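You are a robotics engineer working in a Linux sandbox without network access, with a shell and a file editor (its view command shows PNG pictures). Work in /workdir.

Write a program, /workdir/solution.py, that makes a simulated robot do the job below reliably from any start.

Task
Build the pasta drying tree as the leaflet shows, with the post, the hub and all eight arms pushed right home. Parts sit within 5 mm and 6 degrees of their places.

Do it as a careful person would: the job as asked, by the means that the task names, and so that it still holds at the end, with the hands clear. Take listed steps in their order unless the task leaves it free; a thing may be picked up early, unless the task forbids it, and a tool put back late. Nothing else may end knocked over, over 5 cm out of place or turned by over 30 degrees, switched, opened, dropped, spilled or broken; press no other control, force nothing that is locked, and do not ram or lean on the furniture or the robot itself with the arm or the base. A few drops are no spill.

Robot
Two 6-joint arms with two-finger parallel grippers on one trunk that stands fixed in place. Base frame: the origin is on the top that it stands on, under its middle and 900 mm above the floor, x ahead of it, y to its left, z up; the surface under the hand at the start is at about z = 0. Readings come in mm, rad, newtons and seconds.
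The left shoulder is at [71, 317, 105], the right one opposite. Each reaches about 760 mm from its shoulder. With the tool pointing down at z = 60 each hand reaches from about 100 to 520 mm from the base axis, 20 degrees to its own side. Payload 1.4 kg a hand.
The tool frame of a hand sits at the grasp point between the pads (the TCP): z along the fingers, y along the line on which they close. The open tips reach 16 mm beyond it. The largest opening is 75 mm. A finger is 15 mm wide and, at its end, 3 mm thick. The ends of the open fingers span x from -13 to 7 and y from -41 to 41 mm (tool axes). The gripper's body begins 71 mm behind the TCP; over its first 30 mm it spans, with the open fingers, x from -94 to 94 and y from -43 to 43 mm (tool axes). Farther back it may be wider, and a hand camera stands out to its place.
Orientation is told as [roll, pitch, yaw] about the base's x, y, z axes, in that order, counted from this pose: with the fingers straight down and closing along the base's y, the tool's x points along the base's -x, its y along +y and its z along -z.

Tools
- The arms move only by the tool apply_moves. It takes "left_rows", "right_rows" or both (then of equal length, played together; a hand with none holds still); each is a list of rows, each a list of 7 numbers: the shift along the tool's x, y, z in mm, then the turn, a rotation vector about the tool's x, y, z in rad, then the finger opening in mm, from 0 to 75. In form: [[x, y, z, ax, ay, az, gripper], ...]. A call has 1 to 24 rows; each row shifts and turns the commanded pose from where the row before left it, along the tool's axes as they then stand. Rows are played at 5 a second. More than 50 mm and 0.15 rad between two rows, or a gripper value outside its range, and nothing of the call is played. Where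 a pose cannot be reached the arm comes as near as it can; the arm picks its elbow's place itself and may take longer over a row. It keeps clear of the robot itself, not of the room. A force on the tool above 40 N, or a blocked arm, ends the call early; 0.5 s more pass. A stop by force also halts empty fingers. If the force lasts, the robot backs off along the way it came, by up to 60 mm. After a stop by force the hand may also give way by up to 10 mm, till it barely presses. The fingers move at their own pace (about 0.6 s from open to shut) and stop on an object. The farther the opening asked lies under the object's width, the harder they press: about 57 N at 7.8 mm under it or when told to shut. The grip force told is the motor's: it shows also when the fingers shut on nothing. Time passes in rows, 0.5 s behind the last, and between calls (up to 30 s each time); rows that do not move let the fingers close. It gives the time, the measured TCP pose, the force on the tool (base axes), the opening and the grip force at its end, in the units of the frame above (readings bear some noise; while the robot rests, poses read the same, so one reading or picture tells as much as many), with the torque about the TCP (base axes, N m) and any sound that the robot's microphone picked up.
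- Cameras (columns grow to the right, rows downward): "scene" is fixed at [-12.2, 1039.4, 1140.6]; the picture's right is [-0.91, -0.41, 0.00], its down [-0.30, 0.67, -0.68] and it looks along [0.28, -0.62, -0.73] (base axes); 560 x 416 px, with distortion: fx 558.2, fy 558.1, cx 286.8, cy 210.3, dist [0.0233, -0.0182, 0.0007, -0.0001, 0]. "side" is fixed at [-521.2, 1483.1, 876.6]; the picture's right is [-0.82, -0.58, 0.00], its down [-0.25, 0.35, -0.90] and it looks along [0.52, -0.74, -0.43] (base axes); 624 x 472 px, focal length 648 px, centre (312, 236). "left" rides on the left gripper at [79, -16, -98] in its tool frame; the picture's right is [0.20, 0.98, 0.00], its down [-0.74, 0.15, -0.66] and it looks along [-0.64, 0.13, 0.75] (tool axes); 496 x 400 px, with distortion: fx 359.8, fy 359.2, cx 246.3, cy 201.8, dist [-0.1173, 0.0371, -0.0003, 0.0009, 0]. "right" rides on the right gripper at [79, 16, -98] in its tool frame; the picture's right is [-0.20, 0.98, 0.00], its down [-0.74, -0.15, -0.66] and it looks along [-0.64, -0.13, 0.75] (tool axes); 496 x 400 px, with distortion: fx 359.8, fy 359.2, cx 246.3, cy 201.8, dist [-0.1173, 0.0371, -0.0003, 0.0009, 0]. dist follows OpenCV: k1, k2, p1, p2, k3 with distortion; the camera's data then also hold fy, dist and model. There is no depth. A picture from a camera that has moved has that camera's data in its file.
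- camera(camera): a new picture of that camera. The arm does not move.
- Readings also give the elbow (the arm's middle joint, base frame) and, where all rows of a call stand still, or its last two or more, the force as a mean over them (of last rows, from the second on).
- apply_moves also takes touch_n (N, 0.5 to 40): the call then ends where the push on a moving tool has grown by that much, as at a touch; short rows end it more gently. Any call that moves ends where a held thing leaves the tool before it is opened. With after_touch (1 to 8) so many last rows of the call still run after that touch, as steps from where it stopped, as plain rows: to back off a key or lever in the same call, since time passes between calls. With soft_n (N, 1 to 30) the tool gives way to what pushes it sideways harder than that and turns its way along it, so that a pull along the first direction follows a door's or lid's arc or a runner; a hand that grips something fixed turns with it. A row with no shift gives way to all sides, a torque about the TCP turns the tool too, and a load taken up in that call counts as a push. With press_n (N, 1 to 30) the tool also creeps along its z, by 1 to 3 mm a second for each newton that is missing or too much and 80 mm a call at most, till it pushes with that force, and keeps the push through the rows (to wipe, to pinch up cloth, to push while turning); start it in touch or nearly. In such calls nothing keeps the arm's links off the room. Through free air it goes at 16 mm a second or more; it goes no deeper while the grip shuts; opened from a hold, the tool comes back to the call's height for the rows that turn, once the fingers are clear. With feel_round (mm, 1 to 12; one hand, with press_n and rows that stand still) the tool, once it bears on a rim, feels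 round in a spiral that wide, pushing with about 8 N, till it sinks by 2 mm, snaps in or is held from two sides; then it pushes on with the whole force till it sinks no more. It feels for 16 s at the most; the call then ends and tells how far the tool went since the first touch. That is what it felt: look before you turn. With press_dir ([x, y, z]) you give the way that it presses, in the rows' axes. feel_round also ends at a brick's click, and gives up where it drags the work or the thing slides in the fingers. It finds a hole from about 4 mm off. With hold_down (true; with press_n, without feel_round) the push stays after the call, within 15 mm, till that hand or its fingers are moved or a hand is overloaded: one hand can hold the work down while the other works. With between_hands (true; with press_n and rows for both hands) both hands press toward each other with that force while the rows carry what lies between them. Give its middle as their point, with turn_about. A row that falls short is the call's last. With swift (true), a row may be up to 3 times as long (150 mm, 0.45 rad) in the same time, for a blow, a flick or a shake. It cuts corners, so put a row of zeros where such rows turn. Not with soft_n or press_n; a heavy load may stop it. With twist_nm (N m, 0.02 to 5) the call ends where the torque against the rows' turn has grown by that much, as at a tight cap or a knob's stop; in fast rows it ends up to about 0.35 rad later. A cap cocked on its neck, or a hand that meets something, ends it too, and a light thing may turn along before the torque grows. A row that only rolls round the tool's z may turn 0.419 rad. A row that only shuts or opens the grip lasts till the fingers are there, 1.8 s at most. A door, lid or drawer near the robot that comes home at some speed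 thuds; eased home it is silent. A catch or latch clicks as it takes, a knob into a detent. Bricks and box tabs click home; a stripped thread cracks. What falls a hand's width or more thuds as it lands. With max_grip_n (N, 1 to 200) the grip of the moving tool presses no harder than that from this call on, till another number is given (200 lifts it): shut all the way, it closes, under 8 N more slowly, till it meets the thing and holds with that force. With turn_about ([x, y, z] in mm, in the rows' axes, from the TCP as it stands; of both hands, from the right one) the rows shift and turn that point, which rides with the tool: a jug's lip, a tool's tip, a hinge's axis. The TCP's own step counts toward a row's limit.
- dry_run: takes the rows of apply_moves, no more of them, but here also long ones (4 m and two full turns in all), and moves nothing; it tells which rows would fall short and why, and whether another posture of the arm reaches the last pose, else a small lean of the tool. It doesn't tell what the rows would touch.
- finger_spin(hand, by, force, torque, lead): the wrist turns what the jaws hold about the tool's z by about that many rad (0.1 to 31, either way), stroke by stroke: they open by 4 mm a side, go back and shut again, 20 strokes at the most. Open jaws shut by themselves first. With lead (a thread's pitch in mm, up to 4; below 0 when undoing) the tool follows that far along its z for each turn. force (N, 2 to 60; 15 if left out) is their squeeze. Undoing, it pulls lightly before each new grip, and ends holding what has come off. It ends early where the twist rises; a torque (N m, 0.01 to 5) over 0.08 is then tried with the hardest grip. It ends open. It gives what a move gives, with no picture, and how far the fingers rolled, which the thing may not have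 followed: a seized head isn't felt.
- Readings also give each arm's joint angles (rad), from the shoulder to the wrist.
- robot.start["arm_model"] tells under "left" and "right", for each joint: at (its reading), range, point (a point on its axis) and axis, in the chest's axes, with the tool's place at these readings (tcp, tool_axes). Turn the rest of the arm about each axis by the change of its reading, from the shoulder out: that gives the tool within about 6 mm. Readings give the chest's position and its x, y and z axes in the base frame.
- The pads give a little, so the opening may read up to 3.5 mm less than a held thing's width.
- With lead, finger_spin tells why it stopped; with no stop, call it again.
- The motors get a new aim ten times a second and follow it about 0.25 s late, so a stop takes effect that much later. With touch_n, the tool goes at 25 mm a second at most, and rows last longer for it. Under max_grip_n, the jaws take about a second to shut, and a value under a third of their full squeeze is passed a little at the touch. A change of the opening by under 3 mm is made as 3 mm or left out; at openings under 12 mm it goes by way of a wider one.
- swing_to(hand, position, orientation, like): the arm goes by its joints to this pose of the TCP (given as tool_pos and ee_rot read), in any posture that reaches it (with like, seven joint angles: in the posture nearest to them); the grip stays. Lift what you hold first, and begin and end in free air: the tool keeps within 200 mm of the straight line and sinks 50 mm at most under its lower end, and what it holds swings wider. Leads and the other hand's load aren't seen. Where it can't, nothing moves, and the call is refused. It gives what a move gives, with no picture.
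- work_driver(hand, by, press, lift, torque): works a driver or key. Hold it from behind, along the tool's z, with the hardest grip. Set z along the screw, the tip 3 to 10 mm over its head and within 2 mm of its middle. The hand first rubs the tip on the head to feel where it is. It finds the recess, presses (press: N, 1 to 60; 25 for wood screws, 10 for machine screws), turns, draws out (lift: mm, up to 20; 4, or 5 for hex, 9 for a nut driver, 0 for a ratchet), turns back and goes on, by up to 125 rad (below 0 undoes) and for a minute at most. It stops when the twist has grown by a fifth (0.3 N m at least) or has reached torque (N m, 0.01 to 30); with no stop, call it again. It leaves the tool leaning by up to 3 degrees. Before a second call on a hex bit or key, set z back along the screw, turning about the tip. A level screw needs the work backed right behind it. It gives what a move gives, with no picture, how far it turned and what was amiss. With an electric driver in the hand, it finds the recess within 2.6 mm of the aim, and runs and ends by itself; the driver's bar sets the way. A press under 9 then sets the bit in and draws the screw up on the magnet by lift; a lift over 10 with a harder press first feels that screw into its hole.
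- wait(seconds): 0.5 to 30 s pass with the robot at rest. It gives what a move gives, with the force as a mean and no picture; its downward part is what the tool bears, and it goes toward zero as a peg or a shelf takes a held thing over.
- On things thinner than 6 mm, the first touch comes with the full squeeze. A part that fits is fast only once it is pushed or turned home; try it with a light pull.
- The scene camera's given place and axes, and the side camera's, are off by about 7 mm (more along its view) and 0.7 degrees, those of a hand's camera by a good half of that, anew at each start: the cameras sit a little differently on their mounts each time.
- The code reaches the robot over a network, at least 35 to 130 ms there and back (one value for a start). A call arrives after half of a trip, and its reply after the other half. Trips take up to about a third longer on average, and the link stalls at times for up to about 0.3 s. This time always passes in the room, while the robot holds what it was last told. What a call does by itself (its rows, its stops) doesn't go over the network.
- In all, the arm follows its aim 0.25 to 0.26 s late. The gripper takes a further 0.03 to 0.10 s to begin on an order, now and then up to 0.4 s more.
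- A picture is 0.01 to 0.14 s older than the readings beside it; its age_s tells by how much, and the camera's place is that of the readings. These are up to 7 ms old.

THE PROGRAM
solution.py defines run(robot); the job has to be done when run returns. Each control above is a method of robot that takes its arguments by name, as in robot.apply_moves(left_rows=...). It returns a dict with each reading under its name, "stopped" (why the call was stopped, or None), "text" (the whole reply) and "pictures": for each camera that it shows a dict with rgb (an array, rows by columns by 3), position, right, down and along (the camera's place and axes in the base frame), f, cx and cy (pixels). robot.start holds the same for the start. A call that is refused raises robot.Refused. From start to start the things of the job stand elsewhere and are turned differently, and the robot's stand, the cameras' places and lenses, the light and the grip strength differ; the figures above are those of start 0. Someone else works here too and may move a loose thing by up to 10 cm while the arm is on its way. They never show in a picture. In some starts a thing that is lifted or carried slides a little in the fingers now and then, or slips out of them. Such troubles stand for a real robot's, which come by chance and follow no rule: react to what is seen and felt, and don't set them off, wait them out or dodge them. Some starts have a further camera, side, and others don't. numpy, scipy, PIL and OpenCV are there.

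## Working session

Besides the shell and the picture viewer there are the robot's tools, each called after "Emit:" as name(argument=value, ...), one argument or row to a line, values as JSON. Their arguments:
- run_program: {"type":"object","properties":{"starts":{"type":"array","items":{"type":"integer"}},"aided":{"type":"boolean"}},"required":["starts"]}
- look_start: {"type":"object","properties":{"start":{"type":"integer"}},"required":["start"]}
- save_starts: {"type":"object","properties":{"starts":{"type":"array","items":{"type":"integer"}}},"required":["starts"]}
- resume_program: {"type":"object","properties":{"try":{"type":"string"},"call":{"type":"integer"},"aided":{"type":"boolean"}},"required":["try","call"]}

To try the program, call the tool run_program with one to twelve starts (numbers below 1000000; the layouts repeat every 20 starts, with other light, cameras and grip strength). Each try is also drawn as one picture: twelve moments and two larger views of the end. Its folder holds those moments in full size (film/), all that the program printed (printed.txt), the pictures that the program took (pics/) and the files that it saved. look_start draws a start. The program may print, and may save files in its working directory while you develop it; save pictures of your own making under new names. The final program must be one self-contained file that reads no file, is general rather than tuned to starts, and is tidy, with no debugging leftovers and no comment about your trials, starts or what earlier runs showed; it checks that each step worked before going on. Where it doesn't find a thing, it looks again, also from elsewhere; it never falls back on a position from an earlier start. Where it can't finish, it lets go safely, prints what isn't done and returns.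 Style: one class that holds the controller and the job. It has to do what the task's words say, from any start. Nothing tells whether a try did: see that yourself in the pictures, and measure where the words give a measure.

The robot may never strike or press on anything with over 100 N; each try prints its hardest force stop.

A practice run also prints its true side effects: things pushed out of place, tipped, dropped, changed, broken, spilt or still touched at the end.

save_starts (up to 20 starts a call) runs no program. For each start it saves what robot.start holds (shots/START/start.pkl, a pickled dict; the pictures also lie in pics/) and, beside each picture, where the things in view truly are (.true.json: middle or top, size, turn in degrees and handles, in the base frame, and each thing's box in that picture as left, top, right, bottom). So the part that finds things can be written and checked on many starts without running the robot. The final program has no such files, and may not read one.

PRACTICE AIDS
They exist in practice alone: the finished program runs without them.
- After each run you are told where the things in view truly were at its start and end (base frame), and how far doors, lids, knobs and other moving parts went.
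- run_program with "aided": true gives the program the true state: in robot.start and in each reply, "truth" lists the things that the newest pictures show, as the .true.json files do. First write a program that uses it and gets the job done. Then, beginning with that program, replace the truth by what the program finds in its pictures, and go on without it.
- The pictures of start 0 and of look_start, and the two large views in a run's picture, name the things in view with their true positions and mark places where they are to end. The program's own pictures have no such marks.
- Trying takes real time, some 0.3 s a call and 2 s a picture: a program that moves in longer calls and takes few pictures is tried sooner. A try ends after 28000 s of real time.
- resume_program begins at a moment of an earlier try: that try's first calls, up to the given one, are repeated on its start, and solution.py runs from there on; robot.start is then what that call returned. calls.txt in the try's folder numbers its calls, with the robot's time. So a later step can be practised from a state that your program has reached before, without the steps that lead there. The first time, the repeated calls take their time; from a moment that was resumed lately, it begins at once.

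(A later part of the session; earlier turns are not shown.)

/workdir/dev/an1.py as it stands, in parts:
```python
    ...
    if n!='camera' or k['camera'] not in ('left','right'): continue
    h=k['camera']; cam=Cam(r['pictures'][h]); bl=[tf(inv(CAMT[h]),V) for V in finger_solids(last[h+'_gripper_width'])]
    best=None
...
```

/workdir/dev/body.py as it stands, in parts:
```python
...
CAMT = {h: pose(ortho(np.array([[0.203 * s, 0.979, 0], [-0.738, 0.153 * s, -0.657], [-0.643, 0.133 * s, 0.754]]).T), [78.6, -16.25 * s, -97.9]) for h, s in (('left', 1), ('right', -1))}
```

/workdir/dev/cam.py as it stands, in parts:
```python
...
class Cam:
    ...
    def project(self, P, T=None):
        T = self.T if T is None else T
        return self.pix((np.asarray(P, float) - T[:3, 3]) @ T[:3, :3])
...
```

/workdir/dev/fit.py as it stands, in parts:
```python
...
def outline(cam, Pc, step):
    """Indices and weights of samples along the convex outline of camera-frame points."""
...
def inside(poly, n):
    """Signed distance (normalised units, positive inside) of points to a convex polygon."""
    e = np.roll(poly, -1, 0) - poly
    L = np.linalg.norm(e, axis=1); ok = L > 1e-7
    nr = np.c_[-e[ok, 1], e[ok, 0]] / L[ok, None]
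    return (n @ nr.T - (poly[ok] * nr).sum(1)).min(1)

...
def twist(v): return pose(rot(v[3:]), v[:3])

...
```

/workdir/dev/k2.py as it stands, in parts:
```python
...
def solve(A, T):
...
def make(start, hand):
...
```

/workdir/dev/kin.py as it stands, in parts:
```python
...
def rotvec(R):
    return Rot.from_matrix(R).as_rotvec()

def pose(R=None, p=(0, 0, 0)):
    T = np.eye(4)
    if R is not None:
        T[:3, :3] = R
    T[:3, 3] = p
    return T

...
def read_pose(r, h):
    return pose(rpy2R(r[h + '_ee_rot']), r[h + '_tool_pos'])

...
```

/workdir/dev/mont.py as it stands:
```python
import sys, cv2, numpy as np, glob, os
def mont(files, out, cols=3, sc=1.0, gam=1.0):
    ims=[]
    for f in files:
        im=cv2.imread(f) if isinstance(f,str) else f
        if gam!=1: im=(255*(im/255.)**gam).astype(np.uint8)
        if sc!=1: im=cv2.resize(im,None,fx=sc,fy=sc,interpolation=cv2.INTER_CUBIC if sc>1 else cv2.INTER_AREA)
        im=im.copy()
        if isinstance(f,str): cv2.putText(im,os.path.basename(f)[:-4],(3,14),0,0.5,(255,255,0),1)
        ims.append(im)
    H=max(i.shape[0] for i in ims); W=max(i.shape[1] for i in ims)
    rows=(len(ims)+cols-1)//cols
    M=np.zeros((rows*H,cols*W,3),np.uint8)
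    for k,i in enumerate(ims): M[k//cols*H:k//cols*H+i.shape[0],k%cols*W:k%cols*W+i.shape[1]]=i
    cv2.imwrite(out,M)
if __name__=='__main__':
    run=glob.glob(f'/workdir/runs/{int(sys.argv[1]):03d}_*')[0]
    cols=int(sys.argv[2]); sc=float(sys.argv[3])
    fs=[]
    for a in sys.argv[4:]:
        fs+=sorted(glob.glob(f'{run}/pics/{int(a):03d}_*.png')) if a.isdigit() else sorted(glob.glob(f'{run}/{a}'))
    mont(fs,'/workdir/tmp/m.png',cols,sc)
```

View /workdir/tmp/m.png

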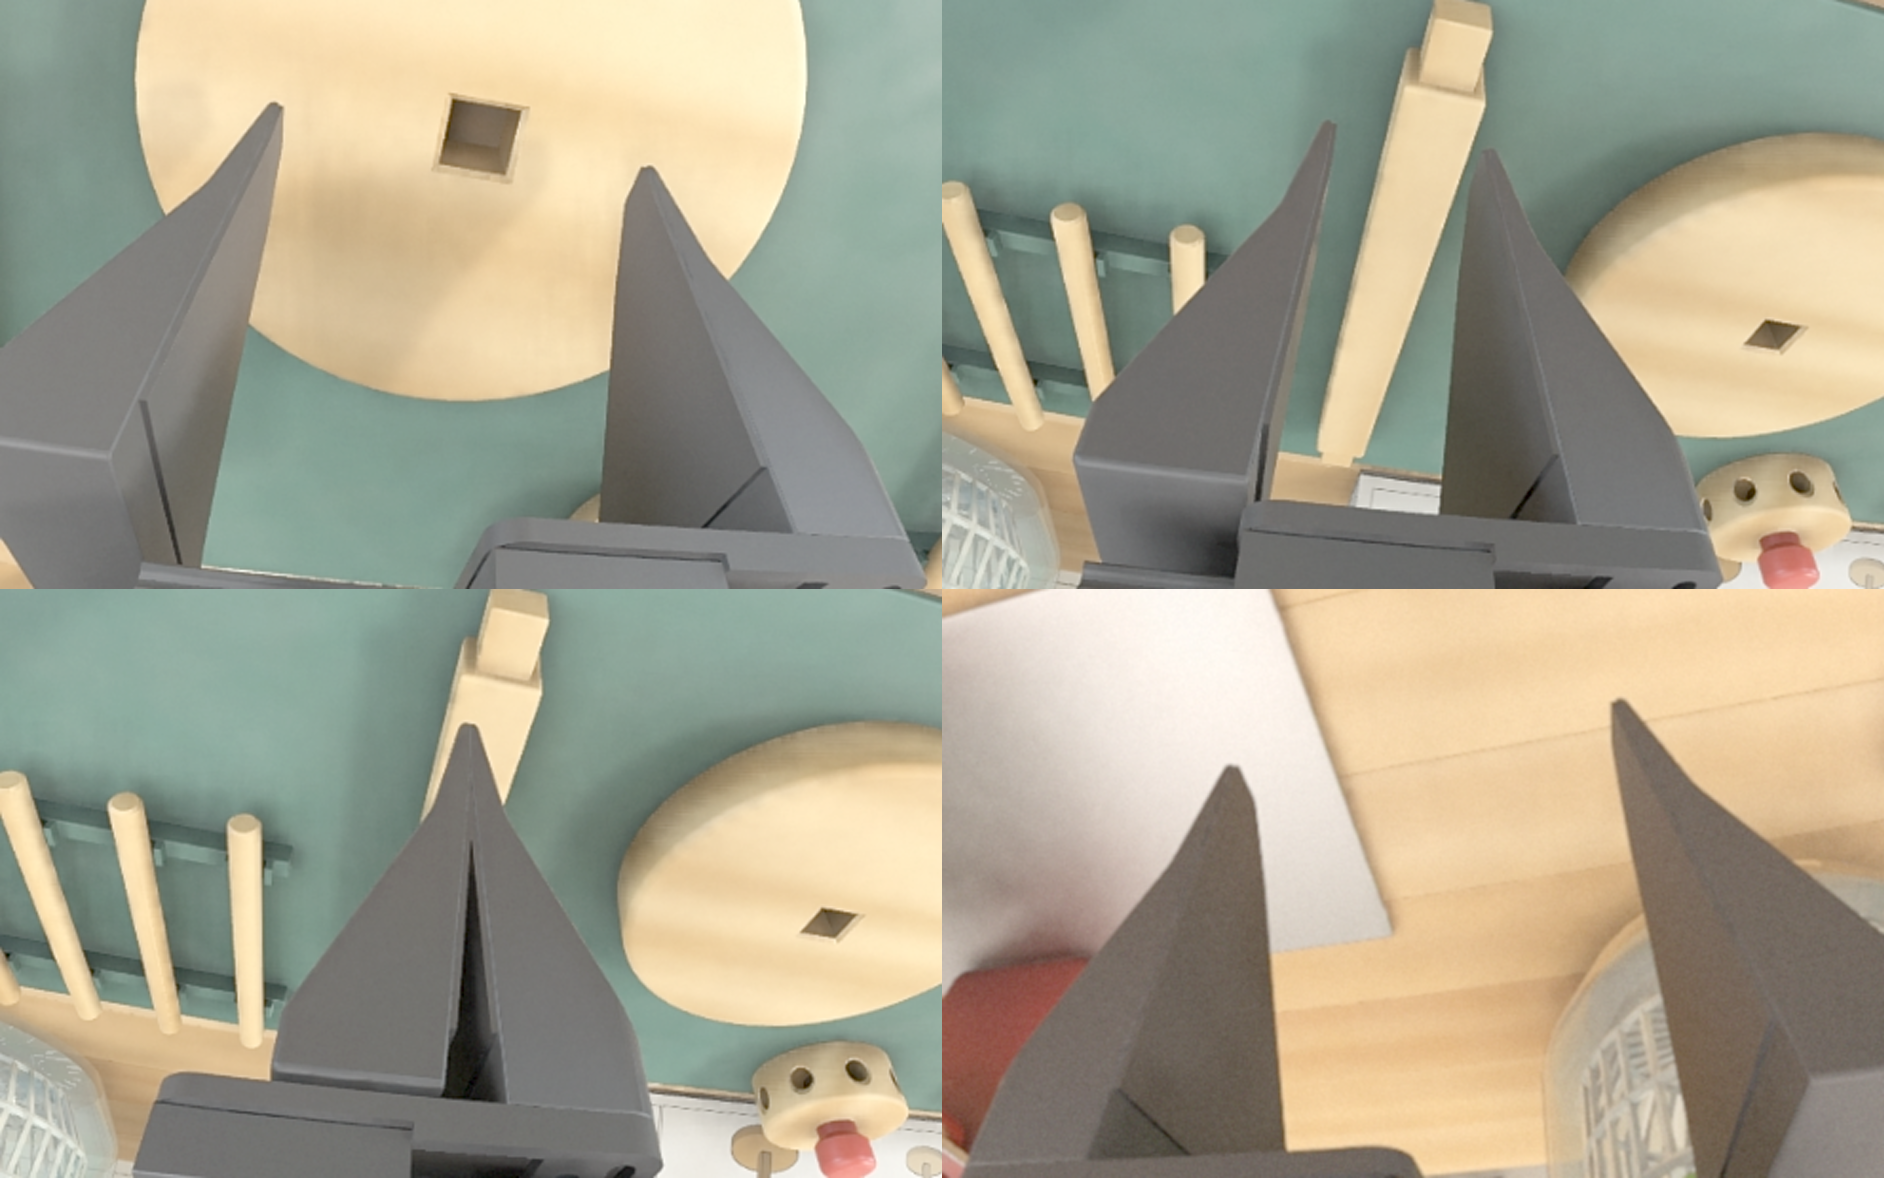

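```bash
cd /workdir; cat > tmp/fr.py <<'EOF'
import sys; sys.path.insert(0,'/workdir/dev')
from k2 import *
import pickle
np.set_printoptions(suppress=True,precision=2,linewidth=190)
for run in ('005_start1','005_start9'):
    log=pickle.load(open(f'runs/{run}/log.pkl','rb')); s=log[0][2]
    for h in ('left','right'):
        A=make(s,h); C=read_pose(s,h); E=[];D=[];Q=[]
        for name,kw,r in log[1:]:
            if name!='apply_moves' or h+'_rows' not in kw: continue
            qs=[solve(A,C)]
            for row in kw[h+'_rows']:
                C=C@pose(rot(row[3:6]),row[:3]); qs.append(solve(A,C))
            if r['stopped'] or any('reach' in k for k in r): print('stop'); break
            if np.abs(qs[-1]-qs[-2]).max()>1e-6: continue
            E.append(np.degrees(solve(A,read_pose(r,h))-qs[-1])); D.append(np.degrees(qs[-1]-qs[max(0,len(qs)-5)])); Q.append(np.degrees(qs[-1]))
        E,D,Q=map(np.array,(E,D,Q))
        print(run,h,len(E))
        for j in range(6):
            X=np.c_[np.ones(len(E)),np.sign(D[:,j])]; c=np.linalg.lstsq(X,E[:,j],rcond=None)[0]
            print('  j',j,c,'res',np.std(E[:,j]-X@c).round(2))
        if run=='005_start1' and h=='left': print(np.c_[E,D][:14])
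EOF
python3 tmp/fr.py; cat runs/006_start1/printed.txt | head -60
```

```text
005_start1 left 39
  j 0 [ 0.09 -0.04] res 0.16
  j 1 [-0.   -0.07] res 0.29
  j 2 [ 0.11 -0.13] res 0.29
  j 3 [-0.06 -0.24] res 0.5
  j 4 [ 0.08 -0.45] res 0.18
  j 5 [ 0.18 -0.09] res 0.59
[[-0.07  0.13  0.12  0.24  0.02  0.03  0.   -4.91 -0.   -4.91 -0.   -0.  ]
 [-0.12 -0.19 -0.01 -0.13  0.53  0.02  1.46 -0.35  5.27  1.79 -5.59 -2.46]
 [ 0.16 -0.34  0.08  0.01  0.55 -0.33  0.33 -0.17  3.44 -0.77 -5.13  3.45]
 [ 0.19  0.01  0.19 -0.19 -0.42 -0.25 -2.2  -0.84 -1.08  0.23  5.33  2.79]
 [ 0.13  0.04  0.06 -0.06 -0.34  0.18 -3.01 -0.14 -0.29 -0.17  5.43 -0.08]
 [-0.12  0.39 -0.41 -0.05 -0.43  0.26 -5.31 -2.7   2.04  0.28  2.   -4.04]
 [ 0.2   0.06  0.25 -0.43 -0.17 -0.17 -0.16  0.63 -1.66  0.8   1.16  5.7 ]
 [ 0.15 -0.23  0.05  0.15 -0.66 -0.3  -1.94  1.76  1.07 -3.19  5.56  5.68]
 [-0.07  0.15 -0.11 -0.1  -0.45  0.26 -1.23 -3.12  5.15  1.92  0.81 -3.53]
 [-0.13  0.58 -0.24  0.24 -0.52 -0.76 -2.95 -3.12  4.1  -0.05  2.09 -5.1 ]
 [ 0.09 -0.4   0.16 -1.03 -0.48  1.13 -1.22  4.05  0.59  2.91  4.6  -2.63]
 [ 0.12 -0.22  0.36 -0.07  0.39 -0.13  4.18  2.63 -5.2  -0.92 -5.62  5.19]
 [ 0.1   0.15 -0.21  0.52  0.18 -0.2  -2.26  4.98 -1.93 -2.62 -3.79  5.12]
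 [-0.02  0.04 -0.27 -0.16 -0.64  0.18 -1.81  1.87 -0.65  3.73  4.51 -5.3 ]]
005_start1 right 18
  j 0 [0.08 0.01] res 0.12
  j 1 [-0.16 -0.17] res 0.2
  j 2 [ 0.22 -0.19] res 0.28
  j 3 [-0.02 -0.25] res 0.25
  j 4 [-0.04 -0.2 ] res 0.14
  j 5 [ 0.05 -0.37] res 0.21
005_start9 left 39
  j 0 [0.07 0.04] res 0.25
  j 1 [-0.16 -0.07] res 0.31
  j 2 [ 0.21 -0.03] res 0.26
  j 3 [-0.09 -0.15] res 0.33
  j 4 [-0.01 -0.28] res 0.17
  j 5 [ 0.15 -0.29] res 0.42
005_start9 right 21
  j 0 [-0.04 -0.04] res 0.1
  j 1 [ 0.04 -0.18] res 0.28
  j 2 [-0.08  0.01] res 0.49
  j 3 [ 0.12 -0.22] res 0.32
  j 4 [ 0.01 -0.3 ] res 0.16
  j 5 [ 0.   -0.29] res 0.17
1 l t 1.6 p [328.8 279.1 120. ] err [-1.2 -0.9  0. ] [-0.17  0.17 -0.17] F [1.3, 0.1, -0.1] w 0.0  []
2 l t 3.4 p [330.5 279.5  35.8] err [ 0.5 -0.5  1.8] [-0.23  0.   -0.11] F [-0.5, 0.9, 0.6] w 0.0  []
4 l t 6.1 p [329.2 264.5  34.4] err [-0.8 -0.5  0.4] [-0.34  0.12 -0.23] F [-1.1, 0.8, 0.1] w 0.0  []
5 l t 7.7 p [329.2 259.2  34.1] err [-0.8 -0.8  0.1] [-0.34  0.12 -0.23] F [-1.0, 0.6, 0.4] w 0.0  []
6 l t 9.3 p [329.3 254.9  34.5] err [-0.7 -0.1  0.5] [-0.11  0.   -0.29] F [-1.1, 1.5, 0.0] w 0.0  []
7 l t 10.8 p [329.8 252.5  34.5] err [-0.2  2.5  0.5] [ 0.52 -0.12 -0.52] F [0.0, 1.5, 1.1] w 0.0  []
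8 l t 12.4 p [329.2 248.1  34.4] err [-0.8  3.1  0.4] [ 0.8  -0.   -0.46] F [-1.4, 2.0, -0.3] w 0.0  []
9 l t 14.0 p [329.  243.1  34.7] err [-1.   3.1  0.7] [ 0.8  -0.   -0.46] F [-2.4, 1.9, 0.1] w 0.0  []
[{'name': 'drying tree foot', 'centre': [325.0, 158.0, 21.0], 'size': [160.0, 160.0, 26.0], 'yaw': -90.0, 'tilt': 0, 'foot_top_z': [8.0, 34.0]}]
11 l t 15.5 p [329.1 281.   33.5] err [-0.9  1.  -0.5] [0.52 0.23 0.29] F [2.7, -0.3, -0.4] w 0.0  []
12 l t 17.3 p [329.7 280.9 118. ] err [-0.3  0.9 -2. ] [ 0.52 -0.11  0.23] F [0.6, -0.1, -1.1] w 0.0  []
```

```bash
cd /workdir; cat > dev/fing.py <<'EOF'
import sys; sys.path.insert(0,'/workdir/dev')
import fit
from fit import *
import pickle
from mont import mont
np.set_printoptions(suppress=True,precision=2,linewidth=190)
P0=dict(a0=-4,a1=2,at=2,az=16,b0=-13,b1=5,bt=6,bi=.3,bz=-6,c0=-42,c1=11,ct=22,ci=2,cz=-50,e0=-8,ez=10,gap=0)
def solids(p,w):
    g=type('o',(),p); out=[]
    A=(g.a0,g.a1,0,g.at,g.az); B=(g.b0,g.b1,g.bi,g.bt,g.bz); C=(g.c0,g.c1,g.ci,g.ct,g.cz)
    for s in (-1,1):
        def P(rows): return np.array([[x,s*(w/2+g.gap+t),z] for x0,x1,t0,t1,z in rows for x,t in ((x0,t0),(x1,t0),(x1,t1))])
        out+=[P([A,B]),P([B,C])]
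    return out
def samp(cam,S,M):
    O=[outline(cam,tf(inv(M),V),3) for V in S]; out=[]
    for j,(a,b,t,_) in enumerate(O):
        V=S[j]; P=V[a]*(1-t)+V[b]*t; D=V[b]-V[a]; Pc=tf(inv(M),P); n=Pc[:,:2]/Pc[:,2:]; uv=cam.pix(Pc)
        ok=(uv[:,0]>12)&(uv[:,0]<cam.w-12)&(uv[:,1]<320)&(np.abs(V[a,2]-V[b,2])+(V[a,2]>10)>0.01)
        for m,o in enumerate(O):
            if m!=j: ok&=inside(o[3],n)<-.3/360
        d=cam.project(P+D*1e-3,M)-uv; d/=np.linalg.norm(d,axis=1)[:,None]
        out.append((j,a[ok],b[ok],t[ok],uv[ok],np.c_[d[:,1],-d[:,0]][ok]))
    return out
def srch(cam,uv,nr,reach):
    img=cam.rgb.astype(np.float32); s=np.arange(-reach-3,reach+3.01,.5); tg=np.c_[-nr[:,1],nr[:,0]]; pr=0
    for o in (-1,0,1):
        g=(uv[:,None]+s[None,:,None]*nr[:,None]+o*tg[:,None]).astype(np.float32)
        pr=pr+cv2.remap(img,g[...,0],g[...,1],cv2.INTER_LINEAR,borderMode=cv2.BORDER_REPLICATE)/3
    c=-np.log(pr.max(2)+30)
    g=(c[:,:-4]-c[:,4:])[:,4:-4]; x=s[6:-6]; k=(g*np.exp(-.5*(x/reach)**2)).argmax(1); st=g[np.arange(len(k)),k]
    W=pr[np.arange(len(k))[:,None],k[:,None]+np.arange(1,12)]; a,b=W[:,:2].mean(1),W[:,-2:].mean(1); d=a-b
    m=((W-b[:,None])*d[:,None]).sum(2)/((d*d).sum(1)[:,None]+1e-6)
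    return x[k]-1.75+.5*np.clip(m[:,2:-2],-.1,1.1).sum(1),(st>.2)&(a.max(1)<110)
G=[]
for i in range(20):
    s=pickle.load(open(f'shots/{i}/start.pkl','rb'))
    for h in('left','right'): G.append(dict(h=h,M=CAMT[h].copy(),pics=[(Cam(s['pictures'][h]),s[h+'_gripper_width'])],bias=0))
w=75
for name,kw,r in pickle.load(open('runs/004_start1/log.pkl','rb'))[1:]:
    w=r.get('left_gripper_width',w)
    if name=='camera' and kw['camera']=='left': G[2]['pics'].append((Cam(r['pictures']['left']),w))
p=dict(P0); keys=[k for k in p if k not in('az','cz','e0','ez')]; Wp=np.repeat([1/2.5**2,1/.007**2],3)
for it,reach in enumerate((16,12,8,8,5,5,4,3,3,3,3,3)):
    HH=np.eye(len(keys))*.02; gg=np.array([p[k]-P0[k] for k in keys])*.02; allr=[]
    for g in G:
        P=[];N=[];c=[];D=[];cam=g['pics'][0][0]
        for cam,w in g['pics']:
            S=solids(p,w); dS=[solids({**p,k:p[k]+.01},w) for k in keys]
            for j,a,b,t,uv,nr in samp(cam,S,g['M']):
                if not len(a): continue
                pos,ok=srch(cam,uv,nr,reach); f=lambda V:(V[a]*(1-t)+V[b]*t)[ok]
                P.append(f(S[j]));N.append(nr[ok]);c.append(((uv*nr).sum(1)+pos)[ok])
                D.append(np.array([((cam.project(f(d[j]),g['M'])-uv[ok])*nr[ok]).sum(1)/.01 for d in dS]).T)
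        P,N,c,D=np.vstack(P),np.vstack(N),np.concatenate(c),np.vstack(D)
        for k in range(4):
            res=lambda v:(cam.project(P,g['M']@twist(v))*N).sum(1)-c
            e=res(np.zeros(6)); J=np.array([(res(np.eye(6)[k]*1e-4)-e)/1e-4 for k in range(6)]).T
            sc=max(.6,reach/4); wt=1/(1+(e/sc)**2)**2/sc**2/3
            E=inv(CAMT[g['h']])@g['M']; x=np.r_[E[:3,3],rotvec(E[:3,:3])]
            H=J.T@(J*wt[:,None])+np.diag(Wp); d=-np.linalg.solve(H,J.T@(wt*e)+Wp*x); g['M']=g['M']@twist(d)
        e=e+J@d; allr.append(e); g['x']=x; g['sd']=np.sqrt(np.diag(np.linalg.inv(H)))
        B=D.T@(J*wt[:,None]); HH+=D.T@(D*wt[:,None])-B@np.linalg.solve(H,B.T); gg+=D.T@(wt*e)
    d=-np.linalg.solve(HH,gg)
    for m,k in enumerate(keys): p[k]+=d[m]
    print(np.median(np.abs(np.concatenate(allr))).round(2),{k:round(float(v),2) for k,v in p.items()})
X=np.array([g['x'] for g in G])*[1,1,1,57.3,57.3,57.3]
print(X[0::2].mean(0),X[0::2].std(0),X[1::2].mean(0),X[1::2].std(0),G[5]['sd']*[1,1,1,57.3,57.3,57.3]); print(np.sqrt(np.diag(np.linalg.inv(HH)))); print(X[:8])
ims=[]
for g,k in ((G[2],5),(G[2],-3),(G[2],-1),(G[7],0),(G[10],0),(G[13],0)):
    cam,w=g['pics'][k]; im=cv2.resize(cam.rgb[:,:,::-1],None,fx=1.5,fy=1.5)
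    for j,a,b,t,uv,nr in samp(cam,solids(p,w),g['M']):
        for u in (uv+.5)*1.5-.5: cv2.circle(im,tuple(np.round(u).astype(int)),1,(255,0,255),-1)
    ims.append(im[150:])
mont(ims,'tmp/m.png',2)
EOF
export OMP_NUM_THREADS=1; python3 dev/fing.py
```

```text
3.56 {'a0': -4.08, 'a1': 3.94, 'at': 2.48, 'az': 16.0, 'b0': -20.3, 'b1': 5.76, 'bt': 6.26, 'bi': 0.02, 'bz': -7.74, 'c0': -55.84, 'c1': 7.33, 'ct': 23.12, 'ci': 2.15, 'cz': -50.0, 'e0': -8.0, 'ez': 10.0, 'gap': 0.45}
0.73 {'a0': -4.52, 'a1': 5.13, 'at': 2.93, 'az': 16.0, 'b0': -26.0, 'b1': 6.62, 'bt': 6.76, 'bi': 0.06, 'bz': -10.76, 'c0': -60.5, 'c1': 7.04, 'ct': 22.43, 'ci': 2.67, 'cz': -50.0, 'e0': -8.0, 'ez': 10.0, 'gap': 0.42}
0.33 {'a0': -5.44, 'a1': 5.79, 'at': 2.91, 'az': 16.0, 'b0': -28.21, 'b1': 6.74, 'bt': 7.05, 'bi': 0.3, 'bz': -11.44, 'c0': -60.69, 'c1': 7.07, 'ct': 22.62, 'ci': 2.89, 'cz': -50.0, 'e0': -8.0, 'ez': 10.0, 'gap': 0.4}
0.2 {'a0': -5.75, 'a1': 5.99, 'at': 2.86, 'az': 16.0, 'b0': -28.62, 'b1': 6.79, 'bt': 7.13, 'bi': 0.38, 'bz': -11.63, 'c0': -60.46, 'c1': 7.15, 'ct': 22.67, 'ci': 2.83, 'cz': -50.0, 'e0': -8.0, 'ez': 10.0, 'gap': 0.41}
0.14 {'a0': -5.71, 'a1': 6.18, 'at': 2.85, 'az': 16.0, 'b0': -28.79, 'b1': 6.77, 'bt': 7.26, 'bi': 0.5, 'bz': -11.47, 'c0': -61.09, 'c1': 7.08, 'ct': 22.96, 'ci': 2.96, 'cz': -50.0, 'e0': -8.0, 'ez': 10.0, 'gap': 0.32}
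0.14 {'a0': -5.71, 'a1': 6.22, 'at': 2.84, 'az': 16.0, 'b0': -28.83, 'b1': 6.79, 'bt': 7.27, 'bi': 0.53, 'bz': -11.45, 'c0': -61.17, 'c1': 7.08, 'ct': 23.0, 'ci': 2.96, 'cz': -50.0, 'e0': -8.0, 'ez': 10.0, 'gap': 0.3}
0.13 {'a0': -5.68, 'a1': 6.33, 'at': 2.82, 'az': 16.0, 'b0': -28.84, 'b1': 6.77, 'bt': 7.33, 'bi': 0.57, 'bz': -11.35, 'c0': -61.49, 'c1': 7.04, 'ct': 23.13, 'ci': 3.03, 'cz': -50.0, 'e0': -8.0, 'ez': 10.0, 'gap': 0.26}
0.11 {'a0': -5.63, 'a1': 6.44, 'at': 2.8, 'az': 16.0, 'b0': -28.8, 'b1': 6.77, 'bt': 7.38, 'bi': 0.61, 'bz': -11.24, 'c0': -61.9, 'c1': 7.01, 'ct': 23.27, 'ci': 3.11, 'cz': -50.0, 'e0': -8.0, 'ez': 10.0, 'gap': 0.2}
0.11 {'a0': -5.62, 'a1': 6.48, 'at': 2.79, 'az': 16.0, 'b0': -28.79, 'b1': 6.78, 'bt': 7.39, 'bi': 0.63, 'bz': -11.21, 'c0': -61.97, 'c1': 7.0, 'ct': 23.32, 'ci': 3.13, 'cz': -50.0, 'e0': -8.0, 'ez': 10.0, 'gap': 0.18}
0.11 {'a0': -5.62, 'a1': 6.5, 'at': 2.79, 'az': 16.0, 'b0': -28.79, 'b1': 6.79, 'bt': 7.4, 'bi': 0.63, 'bz': -11.21, 'c0': -62.01, 'c1': 7.01, 'ct': 23.32, 'ci': 3.14, 'cz': -50.0, 'e0': -8.0, 'ez': 10.0, 'gap': 0.18}
0.12 {'a0': -5.63, 'a1': 6.5, 'at': 2.79, 'az': 16.0, 'b0': -28.79, 'b1': 6.8, 'bt': 7.4, 'bi': 0.64, 'bz': -11.21, 'c0': -62.04, 'c1': 7.0, 'ct': 23.34, 'ci': 3.14, 'cz': -50.0, 'e0': -8.0, 'ez': 10.0, 'gap': 0.18}
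0.12 {'a0': -5.64, 'a1': 6.5, 'at': 2.8, 'az': 16.0, 'b0': -28.79, 'b1': 6.8, 'bt': 7.4, 'bi': 0.64, 'bz': -11.21, 'c0': -62.03, 'c1': 7.01, 'ct': 23.34, 'ci': 3.14, 'cz': -50.0, 'e0': -8.0, 'ez': 10.0, 'gap': 0.18}
[ 0.89 -0.41  1.49 -0.    0.02 -0.  ] [2.02 1.38 4.01 0.22 0.18 0.22] [-0.87 -1.4   0.83  0.09  0.03  0.01] [2.86 2.94 4.13 0.18 0.15 0.23] [0.61 0.29 0.2  0.16 0.23 0.11]
[0.46 0.44 0.05 0.5  0.42 0.09 0.07 0.27 0.81 0.43 0.26 0.14 0.07]
[[-0.62  2.21  1.21 -0.16  0.04 -0.31]
 [ 0.92  0.19  1.6   0.21  0.16 -0.2 ]
 [ 0.17 -2.22 -5.12  0.35  0.41  0.14]
 [-2.65 -0.34 -0.38  0.18 -0.14  0.2 ]
 [ 3.66  0.14  7.15 -0.17  0.13  0.01]
 [-1.39 -1.13 -0.61 -0.24  0.16 -0.3 ]
 [ 4.    0.73 -1.87  0.42  0.09  0.27]
 [-2.86 -4.8   0.06  0.31  0.1   0.07]]
```

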